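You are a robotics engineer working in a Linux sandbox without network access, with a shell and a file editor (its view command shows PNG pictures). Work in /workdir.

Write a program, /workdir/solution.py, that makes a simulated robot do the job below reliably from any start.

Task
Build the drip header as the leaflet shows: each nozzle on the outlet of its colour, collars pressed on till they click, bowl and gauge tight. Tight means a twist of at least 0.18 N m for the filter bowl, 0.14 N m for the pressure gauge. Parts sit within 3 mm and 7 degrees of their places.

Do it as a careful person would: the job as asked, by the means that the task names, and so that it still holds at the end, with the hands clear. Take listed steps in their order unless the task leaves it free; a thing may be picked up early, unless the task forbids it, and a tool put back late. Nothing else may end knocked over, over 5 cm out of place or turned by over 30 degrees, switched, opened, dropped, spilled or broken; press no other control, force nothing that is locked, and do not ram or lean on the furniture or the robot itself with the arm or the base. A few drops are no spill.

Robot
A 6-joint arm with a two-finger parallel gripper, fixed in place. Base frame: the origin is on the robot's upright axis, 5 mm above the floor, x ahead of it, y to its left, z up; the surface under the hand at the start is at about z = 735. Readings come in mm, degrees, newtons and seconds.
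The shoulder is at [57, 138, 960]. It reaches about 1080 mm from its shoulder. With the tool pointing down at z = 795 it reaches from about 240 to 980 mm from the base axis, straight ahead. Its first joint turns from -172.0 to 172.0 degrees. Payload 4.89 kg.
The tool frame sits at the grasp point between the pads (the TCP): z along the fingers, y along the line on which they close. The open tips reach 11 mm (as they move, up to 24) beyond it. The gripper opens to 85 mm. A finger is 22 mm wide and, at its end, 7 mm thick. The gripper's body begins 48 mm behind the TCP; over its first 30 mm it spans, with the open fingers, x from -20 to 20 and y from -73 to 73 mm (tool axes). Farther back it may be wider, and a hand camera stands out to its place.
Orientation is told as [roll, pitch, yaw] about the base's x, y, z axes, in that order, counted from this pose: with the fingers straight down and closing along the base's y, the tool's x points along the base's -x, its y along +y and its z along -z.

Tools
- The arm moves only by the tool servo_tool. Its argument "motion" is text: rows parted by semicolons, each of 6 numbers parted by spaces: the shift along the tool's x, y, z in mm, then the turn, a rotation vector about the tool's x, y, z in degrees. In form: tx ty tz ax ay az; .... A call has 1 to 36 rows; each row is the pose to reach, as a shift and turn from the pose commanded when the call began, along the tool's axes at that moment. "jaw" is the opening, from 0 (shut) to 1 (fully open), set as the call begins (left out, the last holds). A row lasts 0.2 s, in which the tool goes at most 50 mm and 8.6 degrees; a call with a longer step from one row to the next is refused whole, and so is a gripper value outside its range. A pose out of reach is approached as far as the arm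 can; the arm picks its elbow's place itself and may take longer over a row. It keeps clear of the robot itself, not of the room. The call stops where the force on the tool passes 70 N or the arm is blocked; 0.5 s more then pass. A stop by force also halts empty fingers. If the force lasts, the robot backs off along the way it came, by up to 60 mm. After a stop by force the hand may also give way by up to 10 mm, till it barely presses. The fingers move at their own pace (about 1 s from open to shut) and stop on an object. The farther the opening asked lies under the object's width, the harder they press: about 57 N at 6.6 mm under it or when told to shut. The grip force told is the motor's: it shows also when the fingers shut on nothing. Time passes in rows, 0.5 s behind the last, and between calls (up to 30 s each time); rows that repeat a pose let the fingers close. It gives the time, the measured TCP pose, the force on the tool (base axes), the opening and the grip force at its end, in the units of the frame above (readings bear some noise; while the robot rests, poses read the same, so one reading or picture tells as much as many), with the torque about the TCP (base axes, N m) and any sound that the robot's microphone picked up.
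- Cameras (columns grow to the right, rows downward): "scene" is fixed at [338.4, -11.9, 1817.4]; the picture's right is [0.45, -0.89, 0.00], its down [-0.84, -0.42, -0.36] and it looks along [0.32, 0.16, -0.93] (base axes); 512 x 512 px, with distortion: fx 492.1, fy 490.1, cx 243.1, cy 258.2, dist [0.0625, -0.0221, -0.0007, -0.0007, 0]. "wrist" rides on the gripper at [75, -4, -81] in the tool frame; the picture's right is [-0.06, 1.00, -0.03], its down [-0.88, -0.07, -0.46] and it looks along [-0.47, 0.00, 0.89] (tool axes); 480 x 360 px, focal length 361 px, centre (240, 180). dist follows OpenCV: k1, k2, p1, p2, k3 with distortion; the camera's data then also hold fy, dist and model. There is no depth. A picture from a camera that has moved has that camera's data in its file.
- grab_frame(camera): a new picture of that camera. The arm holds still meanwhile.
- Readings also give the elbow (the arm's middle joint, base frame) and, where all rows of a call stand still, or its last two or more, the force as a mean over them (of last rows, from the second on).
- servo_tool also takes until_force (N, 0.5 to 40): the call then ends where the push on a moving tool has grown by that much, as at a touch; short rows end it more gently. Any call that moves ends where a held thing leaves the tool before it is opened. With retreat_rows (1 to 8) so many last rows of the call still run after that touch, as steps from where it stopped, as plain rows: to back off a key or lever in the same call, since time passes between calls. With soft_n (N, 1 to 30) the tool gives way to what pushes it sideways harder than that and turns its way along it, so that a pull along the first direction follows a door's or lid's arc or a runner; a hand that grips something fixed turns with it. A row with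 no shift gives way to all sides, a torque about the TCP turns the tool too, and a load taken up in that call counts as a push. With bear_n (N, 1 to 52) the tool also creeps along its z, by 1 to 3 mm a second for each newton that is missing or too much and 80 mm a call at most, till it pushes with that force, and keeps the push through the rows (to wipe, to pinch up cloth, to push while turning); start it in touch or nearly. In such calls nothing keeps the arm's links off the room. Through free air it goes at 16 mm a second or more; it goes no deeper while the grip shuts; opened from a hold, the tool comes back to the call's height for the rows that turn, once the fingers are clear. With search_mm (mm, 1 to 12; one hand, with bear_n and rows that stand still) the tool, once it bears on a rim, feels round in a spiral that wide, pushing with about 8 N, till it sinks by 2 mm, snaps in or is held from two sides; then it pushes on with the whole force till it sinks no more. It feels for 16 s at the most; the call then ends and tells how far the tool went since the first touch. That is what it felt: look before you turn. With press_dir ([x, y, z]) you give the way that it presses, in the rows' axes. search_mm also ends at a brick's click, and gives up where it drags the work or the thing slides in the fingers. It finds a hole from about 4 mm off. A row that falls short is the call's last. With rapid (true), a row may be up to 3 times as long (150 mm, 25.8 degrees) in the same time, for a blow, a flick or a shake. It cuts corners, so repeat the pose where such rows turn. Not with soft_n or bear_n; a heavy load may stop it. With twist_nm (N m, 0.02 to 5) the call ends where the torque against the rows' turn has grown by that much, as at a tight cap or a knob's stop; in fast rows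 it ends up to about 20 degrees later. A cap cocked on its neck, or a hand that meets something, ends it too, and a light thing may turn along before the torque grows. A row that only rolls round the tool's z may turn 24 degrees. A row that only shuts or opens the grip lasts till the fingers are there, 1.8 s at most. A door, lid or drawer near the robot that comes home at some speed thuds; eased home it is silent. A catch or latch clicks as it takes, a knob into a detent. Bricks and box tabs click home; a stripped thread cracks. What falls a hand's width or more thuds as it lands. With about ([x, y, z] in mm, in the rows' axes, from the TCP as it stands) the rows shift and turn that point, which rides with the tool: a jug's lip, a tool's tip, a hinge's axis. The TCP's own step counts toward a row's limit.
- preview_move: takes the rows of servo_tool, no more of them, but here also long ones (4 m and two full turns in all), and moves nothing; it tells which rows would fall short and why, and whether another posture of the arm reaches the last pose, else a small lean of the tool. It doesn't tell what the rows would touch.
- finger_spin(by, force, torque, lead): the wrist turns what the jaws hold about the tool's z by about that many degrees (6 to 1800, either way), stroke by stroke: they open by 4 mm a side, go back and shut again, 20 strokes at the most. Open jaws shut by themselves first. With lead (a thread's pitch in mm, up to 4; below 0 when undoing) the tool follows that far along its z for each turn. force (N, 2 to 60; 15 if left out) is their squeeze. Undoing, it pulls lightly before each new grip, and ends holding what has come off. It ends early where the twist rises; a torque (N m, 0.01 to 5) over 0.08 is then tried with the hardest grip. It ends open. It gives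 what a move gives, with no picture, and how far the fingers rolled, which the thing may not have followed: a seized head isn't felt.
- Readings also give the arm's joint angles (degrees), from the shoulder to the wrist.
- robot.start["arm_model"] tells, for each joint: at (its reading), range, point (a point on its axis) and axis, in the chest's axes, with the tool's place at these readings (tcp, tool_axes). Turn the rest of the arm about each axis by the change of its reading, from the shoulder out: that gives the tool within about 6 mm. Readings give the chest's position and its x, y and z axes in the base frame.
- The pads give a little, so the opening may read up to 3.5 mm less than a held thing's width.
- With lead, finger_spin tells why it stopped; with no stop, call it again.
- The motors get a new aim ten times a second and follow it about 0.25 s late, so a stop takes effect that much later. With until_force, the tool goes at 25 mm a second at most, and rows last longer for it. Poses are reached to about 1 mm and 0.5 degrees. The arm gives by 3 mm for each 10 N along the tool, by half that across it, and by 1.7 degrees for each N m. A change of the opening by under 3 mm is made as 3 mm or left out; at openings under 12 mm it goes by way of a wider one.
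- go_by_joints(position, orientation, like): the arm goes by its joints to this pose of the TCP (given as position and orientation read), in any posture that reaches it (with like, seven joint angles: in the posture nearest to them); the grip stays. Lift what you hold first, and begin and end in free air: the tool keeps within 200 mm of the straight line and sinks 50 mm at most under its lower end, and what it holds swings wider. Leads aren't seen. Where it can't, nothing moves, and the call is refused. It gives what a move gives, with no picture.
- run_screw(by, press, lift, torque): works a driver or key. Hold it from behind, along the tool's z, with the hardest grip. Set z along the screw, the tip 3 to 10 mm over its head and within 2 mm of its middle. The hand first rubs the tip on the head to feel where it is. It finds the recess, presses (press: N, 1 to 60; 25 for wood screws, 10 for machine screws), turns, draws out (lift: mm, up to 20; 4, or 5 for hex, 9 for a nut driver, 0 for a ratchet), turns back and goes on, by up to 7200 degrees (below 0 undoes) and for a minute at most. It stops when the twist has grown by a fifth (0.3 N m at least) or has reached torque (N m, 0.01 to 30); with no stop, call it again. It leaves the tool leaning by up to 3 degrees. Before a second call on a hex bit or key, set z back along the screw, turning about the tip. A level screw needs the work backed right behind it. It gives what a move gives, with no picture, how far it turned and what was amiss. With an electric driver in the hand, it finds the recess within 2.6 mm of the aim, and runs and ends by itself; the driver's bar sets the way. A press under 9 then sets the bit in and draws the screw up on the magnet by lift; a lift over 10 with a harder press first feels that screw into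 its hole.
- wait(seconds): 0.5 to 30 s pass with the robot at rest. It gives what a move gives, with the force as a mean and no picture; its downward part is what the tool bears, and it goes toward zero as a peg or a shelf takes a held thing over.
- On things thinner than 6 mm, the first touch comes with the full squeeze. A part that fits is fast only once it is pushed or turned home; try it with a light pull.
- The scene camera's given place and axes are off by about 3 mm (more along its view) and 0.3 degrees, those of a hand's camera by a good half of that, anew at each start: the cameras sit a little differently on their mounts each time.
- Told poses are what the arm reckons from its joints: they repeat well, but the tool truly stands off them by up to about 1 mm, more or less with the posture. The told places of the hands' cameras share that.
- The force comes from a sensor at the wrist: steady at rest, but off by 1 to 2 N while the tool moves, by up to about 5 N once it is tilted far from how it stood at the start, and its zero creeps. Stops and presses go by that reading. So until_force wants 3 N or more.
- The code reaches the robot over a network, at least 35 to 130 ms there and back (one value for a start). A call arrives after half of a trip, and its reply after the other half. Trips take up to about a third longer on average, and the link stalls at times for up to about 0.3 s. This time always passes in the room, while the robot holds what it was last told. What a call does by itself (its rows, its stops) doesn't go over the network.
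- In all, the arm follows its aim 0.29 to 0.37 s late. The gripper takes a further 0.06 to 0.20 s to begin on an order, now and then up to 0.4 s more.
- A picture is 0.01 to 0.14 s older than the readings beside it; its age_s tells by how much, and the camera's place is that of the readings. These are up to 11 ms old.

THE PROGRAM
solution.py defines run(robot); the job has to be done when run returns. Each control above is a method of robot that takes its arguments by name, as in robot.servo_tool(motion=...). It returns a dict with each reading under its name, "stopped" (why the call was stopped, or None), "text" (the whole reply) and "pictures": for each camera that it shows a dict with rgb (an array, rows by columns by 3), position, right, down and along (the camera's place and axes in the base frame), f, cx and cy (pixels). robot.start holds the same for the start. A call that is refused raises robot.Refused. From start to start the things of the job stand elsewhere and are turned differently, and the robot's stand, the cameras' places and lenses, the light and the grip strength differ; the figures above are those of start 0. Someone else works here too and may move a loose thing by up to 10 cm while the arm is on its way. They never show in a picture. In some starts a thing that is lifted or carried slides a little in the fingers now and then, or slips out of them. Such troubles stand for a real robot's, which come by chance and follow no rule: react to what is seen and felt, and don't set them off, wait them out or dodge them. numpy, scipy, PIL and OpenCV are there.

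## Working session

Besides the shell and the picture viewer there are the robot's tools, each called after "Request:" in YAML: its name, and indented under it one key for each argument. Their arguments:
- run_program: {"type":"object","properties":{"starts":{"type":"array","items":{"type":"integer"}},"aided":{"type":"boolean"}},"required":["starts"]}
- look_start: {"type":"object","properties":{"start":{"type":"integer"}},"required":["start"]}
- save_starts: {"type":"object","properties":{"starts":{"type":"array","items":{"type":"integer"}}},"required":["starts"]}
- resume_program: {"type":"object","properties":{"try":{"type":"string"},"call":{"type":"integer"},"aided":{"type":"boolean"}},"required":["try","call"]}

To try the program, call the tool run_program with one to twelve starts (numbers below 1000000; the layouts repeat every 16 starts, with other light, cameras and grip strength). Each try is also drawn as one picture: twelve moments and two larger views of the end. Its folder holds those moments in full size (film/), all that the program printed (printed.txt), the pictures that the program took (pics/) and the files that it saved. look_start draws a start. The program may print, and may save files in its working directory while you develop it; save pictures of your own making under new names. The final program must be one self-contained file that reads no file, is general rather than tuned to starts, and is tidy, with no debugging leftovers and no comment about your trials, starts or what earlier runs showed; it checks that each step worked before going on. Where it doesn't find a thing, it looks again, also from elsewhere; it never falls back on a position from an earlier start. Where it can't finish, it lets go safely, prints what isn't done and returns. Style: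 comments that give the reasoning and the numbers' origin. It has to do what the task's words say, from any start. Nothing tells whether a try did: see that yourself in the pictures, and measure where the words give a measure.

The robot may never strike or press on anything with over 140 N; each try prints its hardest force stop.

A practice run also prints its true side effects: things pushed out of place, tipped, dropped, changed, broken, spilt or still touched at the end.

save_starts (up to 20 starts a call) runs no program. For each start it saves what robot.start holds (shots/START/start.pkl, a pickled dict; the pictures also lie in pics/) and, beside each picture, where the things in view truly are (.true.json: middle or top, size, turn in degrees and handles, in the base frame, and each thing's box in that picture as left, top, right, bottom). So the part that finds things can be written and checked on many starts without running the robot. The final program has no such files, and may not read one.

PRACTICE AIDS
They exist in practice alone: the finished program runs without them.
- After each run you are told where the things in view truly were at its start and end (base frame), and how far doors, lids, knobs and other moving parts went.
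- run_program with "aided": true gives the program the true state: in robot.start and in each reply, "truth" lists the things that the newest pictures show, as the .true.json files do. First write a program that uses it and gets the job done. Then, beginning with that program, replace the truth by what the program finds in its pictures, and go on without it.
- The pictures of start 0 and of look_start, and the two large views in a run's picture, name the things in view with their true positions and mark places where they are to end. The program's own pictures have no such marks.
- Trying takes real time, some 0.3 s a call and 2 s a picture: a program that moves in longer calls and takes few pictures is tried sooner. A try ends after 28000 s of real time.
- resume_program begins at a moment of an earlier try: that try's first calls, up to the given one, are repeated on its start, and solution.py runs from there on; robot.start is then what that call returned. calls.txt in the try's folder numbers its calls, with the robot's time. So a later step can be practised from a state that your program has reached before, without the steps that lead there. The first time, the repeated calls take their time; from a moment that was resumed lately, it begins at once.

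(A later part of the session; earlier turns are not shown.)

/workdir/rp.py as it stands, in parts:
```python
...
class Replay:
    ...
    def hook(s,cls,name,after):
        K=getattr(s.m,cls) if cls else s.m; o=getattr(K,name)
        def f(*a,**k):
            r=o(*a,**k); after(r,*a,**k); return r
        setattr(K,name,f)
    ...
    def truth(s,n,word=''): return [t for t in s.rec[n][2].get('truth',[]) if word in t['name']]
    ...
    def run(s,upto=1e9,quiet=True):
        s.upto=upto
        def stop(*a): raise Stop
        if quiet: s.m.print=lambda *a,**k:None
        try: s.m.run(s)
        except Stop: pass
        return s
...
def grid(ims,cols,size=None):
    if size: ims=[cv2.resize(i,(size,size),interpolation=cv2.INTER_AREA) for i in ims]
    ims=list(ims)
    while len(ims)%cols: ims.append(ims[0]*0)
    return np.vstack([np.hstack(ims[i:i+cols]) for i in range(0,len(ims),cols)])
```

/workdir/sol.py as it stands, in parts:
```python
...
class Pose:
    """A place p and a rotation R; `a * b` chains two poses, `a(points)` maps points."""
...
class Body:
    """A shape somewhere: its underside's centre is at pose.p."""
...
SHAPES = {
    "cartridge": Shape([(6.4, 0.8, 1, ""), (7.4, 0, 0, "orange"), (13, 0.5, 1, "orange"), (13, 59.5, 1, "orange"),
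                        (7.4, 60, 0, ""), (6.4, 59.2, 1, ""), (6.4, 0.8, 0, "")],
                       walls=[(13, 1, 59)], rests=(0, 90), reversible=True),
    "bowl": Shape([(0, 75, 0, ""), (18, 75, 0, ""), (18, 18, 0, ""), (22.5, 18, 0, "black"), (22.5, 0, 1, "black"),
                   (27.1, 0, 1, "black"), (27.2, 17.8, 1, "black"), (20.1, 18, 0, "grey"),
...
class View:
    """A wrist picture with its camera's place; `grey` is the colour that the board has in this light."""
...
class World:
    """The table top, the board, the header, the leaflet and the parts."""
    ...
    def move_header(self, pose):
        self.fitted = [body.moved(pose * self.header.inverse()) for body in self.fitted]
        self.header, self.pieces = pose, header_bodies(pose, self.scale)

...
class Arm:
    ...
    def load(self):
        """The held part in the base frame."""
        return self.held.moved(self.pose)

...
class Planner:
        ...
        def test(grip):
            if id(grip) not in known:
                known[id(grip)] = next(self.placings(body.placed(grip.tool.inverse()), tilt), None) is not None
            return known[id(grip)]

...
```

```bash
cd /workdir && cat > ds.py <<'EOF'
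"""ds.py RUN...: dumps the perception events of recorded tries to data/ev_RUN.pkl (read with ev.py)."""
from rp import *
import sys
def P(p): return (p.p,p.R)
def B(bs): return [(b.kind,P(b.pose)) for b in bs if b]
for d in sys.argv[1:]:
    d=os.path.basename(d)
    if os.path.exists(f'data/ev_{d}.pkl') or not os.path.exists(f'runs/{d}/rec.pkl'): continue
    R=Replay('runs/'+d); m=R.m; out=[]; gaps={}; cnt=[0]
    R.hook('Arm','view',lambda v,a: gaps.__setitem__(v.n,a.gap))
    def note(kind,views,w,**k): out.append(dict(type=kind,views=[v.n for v in views],header=P(w.header),fitted=B(w.fitted),loose=B(w.loose),**k))
    def fp(r,views,w,area,known=()):
        f=sys._getframe(2)
        note(f.f_code.co_name,views,w,point=f.f_locals.get('point'),radius=f.f_locals.get('radius'),known=B(known),found=B(r))
        cnt[0]+=f.f_code.co_name=='search_table'
        if cnt[0]>3: raise Stop
    R.hook(None,'find_parts',fp)
    R.hook('Fitter','find_on_header',lambda r,s,step: note('on_header',[R.views[k] for k in sorted(R.views)[-2:]],s.world,step=step.name,found=B([r])))
    R.hook('Scout','track_header',lambda r,s,x,views,reaches,others=(): note('track',views,s.world,x=x,others=B(others),ok=r))
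    def fs(r,bodies,pivot,views,*a):
        if len(bodies)==1: note('last_look',views,R.world,found=B(bodies))
    R.hook(None,'fit_slide',fs)
    R.run(); w=R.world
    if not w: continue
    pics={n:(R.files[n],R.rec[n][2]['pictures']['wrist'],g,R.truth(n)) for n,g in gaps.items()}
    pickle.dump(dict(events=out,pics=pics,mount=P(R.arm.mount),corr=P(R.arm.correction),grey=R.arm.grey,frame=P(w.frame),scale=w.scale,board=w.board,leaflet=P(w.leaflet),start=R.rec[0][2]),open(f'data/ev_{d}.pkl','wb'))
EOF
cat > ev.py <<'EOF'
"""Reads data/ev_*.pkl with the current code: for r in runs(pat): for e in r.events(types): e.views, e.world, e.found, e.truth"""
import pickle,glob,cv2,numpy as np,os
import sol as m
from rp import Replay,grid
class D: pass
D.m=m
def draw(*a,**k): return Replay.draw(D,*a,**k)
def kind_of(name):
    for k in m.SHAPES:
        if k.split()[0] in name.split() and k.split()[-1] in name: return k
class Run:
    def __init__(s,f):
        s.d=d=pickle.load(open(f,'rb')); s.name=f.split('ev_')[1][:-4].replace('start',''); s.mount=m.Pose(*d['mount']); s.scale=d['scale']; s.alter=None
    def view(s,n):
        f,p,g,_=s.d['pics'][n]; rgb=cv2.imread(f)[:,:,::-1].copy()
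        v=m.View(dict(p,rgb=s.alter(rgb) if s.alter else rgb),s.mount,g,m.Pose(*s.d['corr']),s.d['grey']); v.n=n; return v
    def bodies(s,l): return [m.Body(m.SHAPES[k],m.Pose(*p),s.scale) for k,p in l]
    def events(s,*types,test=lambda e:True):
        for e in s.d['events']:
            if e['type'] in types and test(e):
                o=D(); o.__dict__.update(e); o.n=e['views'][-1]; o.views=[s.view(n) for n in e['views']]
                w=o.world=m.World(m.Pose(*s.d['frame']),s.scale); w.board=s.d['board']; w.leaflet=m.Pose(*s.d['leaflet']); w.move_header(m.Pose(*e['header']))
                w.fitted,w.loose=s.bodies(e['fitted']),s.bodies(e['loose'])
                for k in ('found','known','others'): setattr(o,k,s.bodies(e.get(k,[])))
                t={}
                for n in e['views']:
                    for x in s.d['pics'][n][3]:
                        k=kind_of(x['name'])
                        if k and not any(a[0]==k and np.linalg.norm(np.array(a[1])-x['centre'])<4 for a in t): t[k,tuple(x['centre'])]=x
                o.truth=[(k,np.array(c),x['tilt']) for (k,c),x in t.items()]
                yield o
def runs(pat=''):
    for f in sorted(glob.glob(f'/workdir/data/ev_*{pat}*.pkl')): yield Run(f)
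EOF
ls -d runs/01[5-8]* | xargs -P2 -n1 python ds.py; ls data/ev_* | wc -l
```

```text
Still running in the background as job /tmp/bash_jobs.1000/737c09fe5950 (pid 10116).
```

Request:
save_starts:
  starts: [33,34,35,36,37,38,39,40,41,42,43,44,45,46,47,49,50,51,52,53]

```text
shots/33: start.pkl, pics/000_scene.true.json, pics/000_wrist.true.json
shots/34: start.pkl, pics/000_scene.true.json, pics/000_wrist.true.json
shots/35: start.pkl, pics/000_scene.true.json, pics/000_wrist.true.json
shots/36: start.pkl, pics/000_scene.true.json, pics/000_wrist.true.json
shots/37: start.pkl, pics/000_scene.true.json, pics/000_wrist.true.json
shots/38: start.pkl, pics/000_scene.true.json, pics/000_wrist.true.json
shots/39: start.pkl, pics/000_scene.true.json, pics/000_wrist.true.json
shots/40: start.pkl, pics/000_scene.true.json, pics/000_wrist.true.json
shots/41: start.pkl, pics/000_scene.true.json, pics/000_wrist.true.json
shots/42: start.pkl, pics/000_scene.true.json, pics/000_wrist.true.json
shots/43: start.pkl, pics/000_scene.true.json, pics/000_wrist.true.json
shots/44: start.pkl, pics/000_scene.true.json, pics/000_wrist.true.json
shots/45: start.pkl, pics/000_scene.true.json, pics/000_wrist.true.json
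shots/46: start.pkl, pics/000_scene.true.json, pics/000_wrist.true.json
shots/47: start.pkl, pics/000_scene.true.json, pics/000_wrist.true.json
shots/49: start.pkl, pics/000_scene.true.json, pics/000_wrist.true.json
shots/50: start.pkl, pics/000_scene.true.json, pics/000_wrist.true.json
shots/51: start.pkl, pics/000_scene.true.json, pics/000_wrist.true.json
shots/52: start.pkl, pics/000_scene.true.json, pics/000_wrist.true.json
shots/53: start.pkl, pics/000_scene.true.json, pics/000_wrist.true.json
```

```bash
cd /workdir && python - <<'EOF'
import cv2,numpy as np,json
from rp import grid
ims=[]
for k in [33,34,35,36,37,38,39,40,41,42,43,44,45,46,47,49,50,51,52,53]:
    im=cv2.imread(f'shots/{k}/pics/000_wrist.png')[::-1,::-1]; im=cv2.resize(im,(300,225),interpolation=cv2.INTER_AREA)
    cv2.putText(im,f"{k} f{json.load(open(f'shots/{k}/pics/000_wrist.json'))['f']:.0f}",(90,16),0,.5,(0,255,0),2); ims.append(im)
cv2.imwrite('v/a.png',grid(ims,5))
EOF
```

```text
(no output)
```

View /workdir/v/a.png

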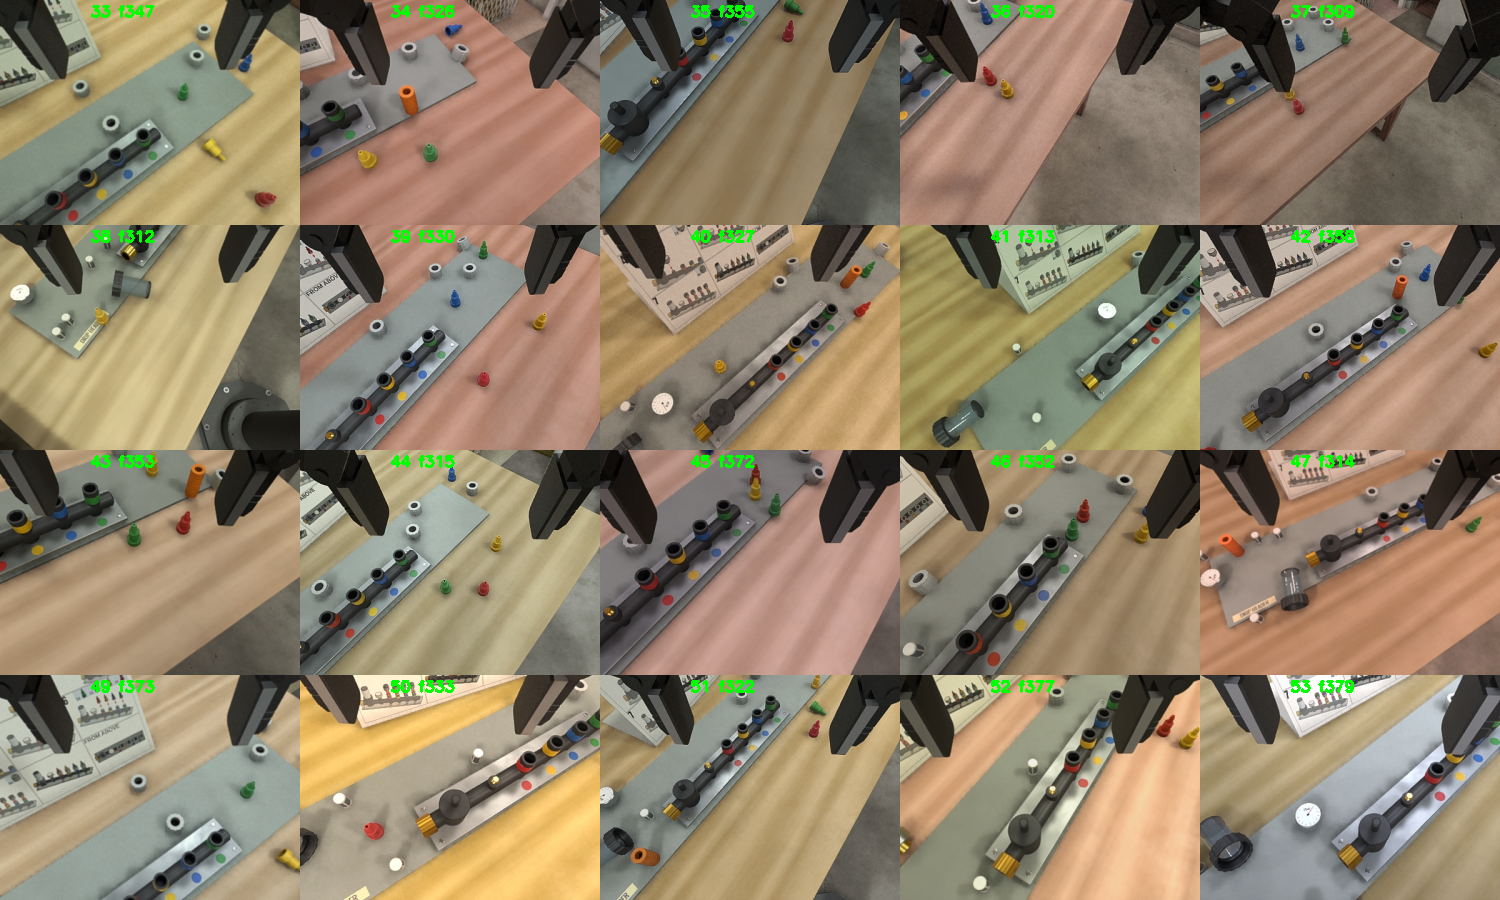

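Request:
save_starts:
  starts: [54,55,56,57,58,59,60,61,62,63,65,66,67,68,69,70,71,72,73,74]

```text
shots/54: start.pkl, pics/000_scene.true.json, pics/000_wrist.true.json
shots/55: start.pkl, pics/000_scene.true.json, pics/000_wrist.true.json
shots/56: start.pkl, pics/000_scene.true.json, pics/000_wrist.true.json
shots/57: start.pkl, pics/000_scene.true.json, pics/000_wrist.true.json
shots/58: start.pkl, pics/000_scene.true.json, pics/000_wrist.true.json
shots/59: start.pkl, pics/000_scene.true.json, pics/000_wrist.true.json
shots/60: start.pkl, pics/000_scene.true.json, pics/000_wrist.true.json
shots/61: start.pkl, pics/000_scene.true.json, pics/000_wrist.true.json
shots/62: start.pkl, pics/000_scene.true.json, pics/000_wrist.true.json
shots/63: start.pkl, pics/000_scene.true.json, pics/000_wrist.true.json
shots/65: start.pkl, pics/000_scene.true.json, pics/000_wrist.true.json
shots/66: start.pkl, pics/000_scene.true.json, pics/000_wrist.true.json
shots/67: start.pkl, pics/000_scene.true.json, pics/000_wrist.true.json
shots/68: start.pkl, pics/000_scene.true.json, pics/000_wrist.true.json
shots/69: start.pkl, pics/000_scene.true.json, pics/000_wrist.true.json
shots/70: start.pkl, pics/000_scene.true.json, pics/000_wrist.true.json
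shots/71: start.pkl, pics/000_scene.true.json, pics/000_wrist.true.json
shots/72: start.pkl, pics/000_scene.true.json, pics/000_wrist.true.json
shots/73: start.pkl, pics/000_scene.true.json, pics/000_wrist.true.json
shots/74: start.pkl, pics/000_scene.true.json, pics/000_wrist.true.json
```

Request:
save_starts:
  starts: [75,76,77,78,79,81,82,83,84,85,86,87,88,89,90,91,92,93,94,95]

```text
shots/75: start.pkl, pics/000_scene.true.json, pics/000_wrist.true.json
shots/76: start.pkl, pics/000_scene.true.json, pics/000_wrist.true.json
shots/77: start.pkl, pics/000_scene.true.json, pics/000_wrist.true.json
shots/78: start.pkl, pics/000_scene.true.json, pics/000_wrist.true.json
shots/79: start.pkl, pics/000_scene.true.json, pics/000_wrist.true.json
shots/81: start.pkl, pics/000_scene.true.json, pics/000_wrist.true.json
shots/82: start.pkl, pics/000_scene.true.json, pics/000_wrist.true.json
shots/83: start.pkl, pics/000_scene.true.json, pics/000_wrist.true.json
shots/84: start.pkl, pics/000_scene.true.json, pics/000_wrist.true.json
shots/85: start.pkl, pics/000_scene.true.json, pics/000_wrist.true.json
shots/86: start.pkl, pics/000_scene.true.json, pics/000_wrist.true.json
shots/87: start.pkl, pics/000_scene.true.json, pics/000_wrist.true.json
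shots/88: start.pkl, pics/000_scene.true.json, pics/000_wrist.true.json
shots/89: start.pkl, pics/000_scene.true.json, pics/000_wrist.true.json
shots/90: start.pkl, pics/000_scene.true.json, pics/000_wrist.true.json
shots/91: start.pkl, pics/000_scene.true.json, pics/000_wrist.true.json
shots/92: start.pkl, pics/000_scene.true.json, pics/000_wrist.true.json
shots/93: start.pkl, pics/000_scene.true.json, pics/000_wrist.true.json
shots/94: start.pkl, pics/000_scene.true.json, pics/000_wrist.true.json
shots/95: start.pkl, pics/000_scene.true.json, pics/000_wrist.true.json
```

Request:
save_starts:
  starts: [97,98,99,100,101,102,103,104,105,106,107,108,109,110,111,113,114,115,116,117]

```text
shots/97: start.pkl, pics/000_scene.true.json, pics/000_wrist.true.json
shots/98: start.pkl, pics/000_scene.true.json, pics/000_wrist.true.json
shots/99: start.pkl, pics/000_scene.true.json, pics/000_wrist.true.json
shots/100: start.pkl, pics/000_scene.true.json, pics/000_wrist.true.json
shots/101: start.pkl, pics/000_scene.true.json, pics/000_wrist.true.json
shots/102: start.pkl, pics/000_scene.true.json, pics/000_wrist.true.json
shots/103: start.pkl, pics/000_scene.true.json, pics/000_wrist.true.json
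shots/104: start.pkl, pics/000_scene.true.json, pics/000_wrist.true.json
shots/105: start.pkl, pics/000_scene.true.json, pics/000_wrist.true.json
shots/106: start.pkl, pics/000_scene.true.json, pics/000_wrist.true.json
shots/107: start.pkl, pics/000_scene.true.json, pics/000_wrist.true.json
shots/108: start.pkl, pics/000_scene.true.json, pics/000_wrist.true.json
shots/109: start.pkl, pics/000_scene.true.json, pics/000_wrist.true.json
shots/110: start.pkl, pics/000_scene.true.json, pics/000_wrist.true.json
shots/111: start.pkl, pics/000_scene.true.json, pics/000_wrist.true.json
shots/113: start.pkl, pics/000_scene.true.json, pics/000_wrist.true.json
shots/114: start.pkl, pics/000_scene.true.json, pics/000_wrist.true.json
shots/115: start.pkl, pics/000_scene.true.json, pics/000_wrist.true.json
shots/116: start.pkl, pics/000_scene.true.json, pics/000_wrist.true.json
shots/117: start.pkl, pics/000_scene.true.json, pics/000_wrist.true.json
```

```bash
cd /workdir; ls data/ev_* | wc -l; ls shots | wc -l; cat shots/50/pics/000_wrist.true.json | head -c 900
```

```text
25
102
{"time_s": 0.0, "things": [{"name": "filter cartridge", "centre": [758.0, -78.0, 785.0], "size": [27.0, 27.0, 63.0], "yaw": -159.0, "tilt": 0, "foot_top_z": [753.0, 816.0]}, {"name": "mesh strainer", "centre": [451.0, 391.0, 769.0], "size": [18.0, 18.0, 32.0], "yaw": 161.0, "tilt": 0, "foot_top_z": [753.0, 785.0], "box": [312, 47, 337, 67]}, {"name": "red drip nozzle", "centre": [500.0, 435.0, 778.0], "size": [26.0, 26.0, 51.0], "yaw": 170.0, "tilt": 0, "foot_top_z": [753.0, 804.0], "box": [345, 96, 377, 124]}, {"name": "mesh strainer", "centre": [644.0, 267.0, 769.0], "size": [18.0, 18.0, 32.0], "yaw": -144.0, "tilt": 0, "foot_top_z": [753.0, 785.0], "box": [187, 217, 206, 242]}, {"name": "yellow drip nozzle",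 "centre": [652.0, -15.0, 770.0], "size": [26.0, 26.0, 51.0], "yaw": 100.0, "tilt": 0, "foot_top_z": [744.0, 795.0]}, {"name": "mesh strainer", "centre": [438.0, 607.0, 760.0], "si
```

```bash
cd /workdir && cat build.sh && sh build.sh dev && wc -l src/*.py && ls
```

```text
# build.sh [dev]: sol.py = clean program; solution.py = sol.py (+ recorder with "dev")
cd /workdir; cat src/[a-z]_*.py > sol.py
if [ "$1" = dev ]; then cat sol.py t_log.py > solution.py; elif [ "$1" = final ]; then cp sol.py solution.py; fi
   164 src/a_head.py
   271 src/b_shapes.py
   252 src/c_vision.py
   143 src/d_world.py
   223 src/e_find.py
   181 src/f_arm.py
   174 src/g_plan.py
   153 src/h_scout.py
   174 src/i_handle.py
   270 src/j_job.py
  2005 total
src/d_world, e_find (find_header, calibrate, board_colour, find_board, find_leaflet, find_parts) work offline on all 11 sets (e10.py = test; survey ~18s, local look ~1.3s). Label text gives weak phantom strainers (0.35-0.4).
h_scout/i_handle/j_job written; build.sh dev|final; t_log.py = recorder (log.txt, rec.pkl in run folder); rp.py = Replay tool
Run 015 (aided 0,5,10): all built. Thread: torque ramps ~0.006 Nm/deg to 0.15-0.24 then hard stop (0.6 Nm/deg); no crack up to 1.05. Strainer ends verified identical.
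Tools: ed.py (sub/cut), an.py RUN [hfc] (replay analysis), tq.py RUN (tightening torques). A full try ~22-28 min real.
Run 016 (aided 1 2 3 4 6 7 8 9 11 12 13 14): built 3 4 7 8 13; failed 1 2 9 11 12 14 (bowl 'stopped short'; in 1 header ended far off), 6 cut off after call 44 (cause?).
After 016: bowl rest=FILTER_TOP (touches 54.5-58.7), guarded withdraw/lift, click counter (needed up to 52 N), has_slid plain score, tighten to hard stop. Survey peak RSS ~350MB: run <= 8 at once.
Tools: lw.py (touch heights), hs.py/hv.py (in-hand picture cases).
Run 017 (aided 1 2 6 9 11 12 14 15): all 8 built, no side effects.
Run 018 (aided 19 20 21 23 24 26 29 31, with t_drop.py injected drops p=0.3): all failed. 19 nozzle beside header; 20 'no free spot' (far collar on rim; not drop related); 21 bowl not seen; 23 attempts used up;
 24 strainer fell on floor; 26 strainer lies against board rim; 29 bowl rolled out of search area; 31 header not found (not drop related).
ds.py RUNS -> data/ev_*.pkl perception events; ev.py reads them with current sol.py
an.py
build.sh
data
dev.py
ds.py
dv.py
e1.py
e10.py
e11.py
e12.py
e2.py
e3.py
e4.py
e5.py
e6.py
e7.py
e8.py
e9.py
ed.py
ev.py
hs.py
hv.py
lib0.py
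lw.py
mont.py
pics
ringfit.py
rp.py
runs
shots
show_truth.py
showrec.py
sol.py
solution.py
src
start0
t_collect.py
t_drop.py
t_log.py
t_mech.py
t_pos.py
tab.py
tq.py
v
x1.py
x10.py
x2.py
x3.py
x4.py
x5.py
x6.py
x7.py
x8.py
x9.py
```

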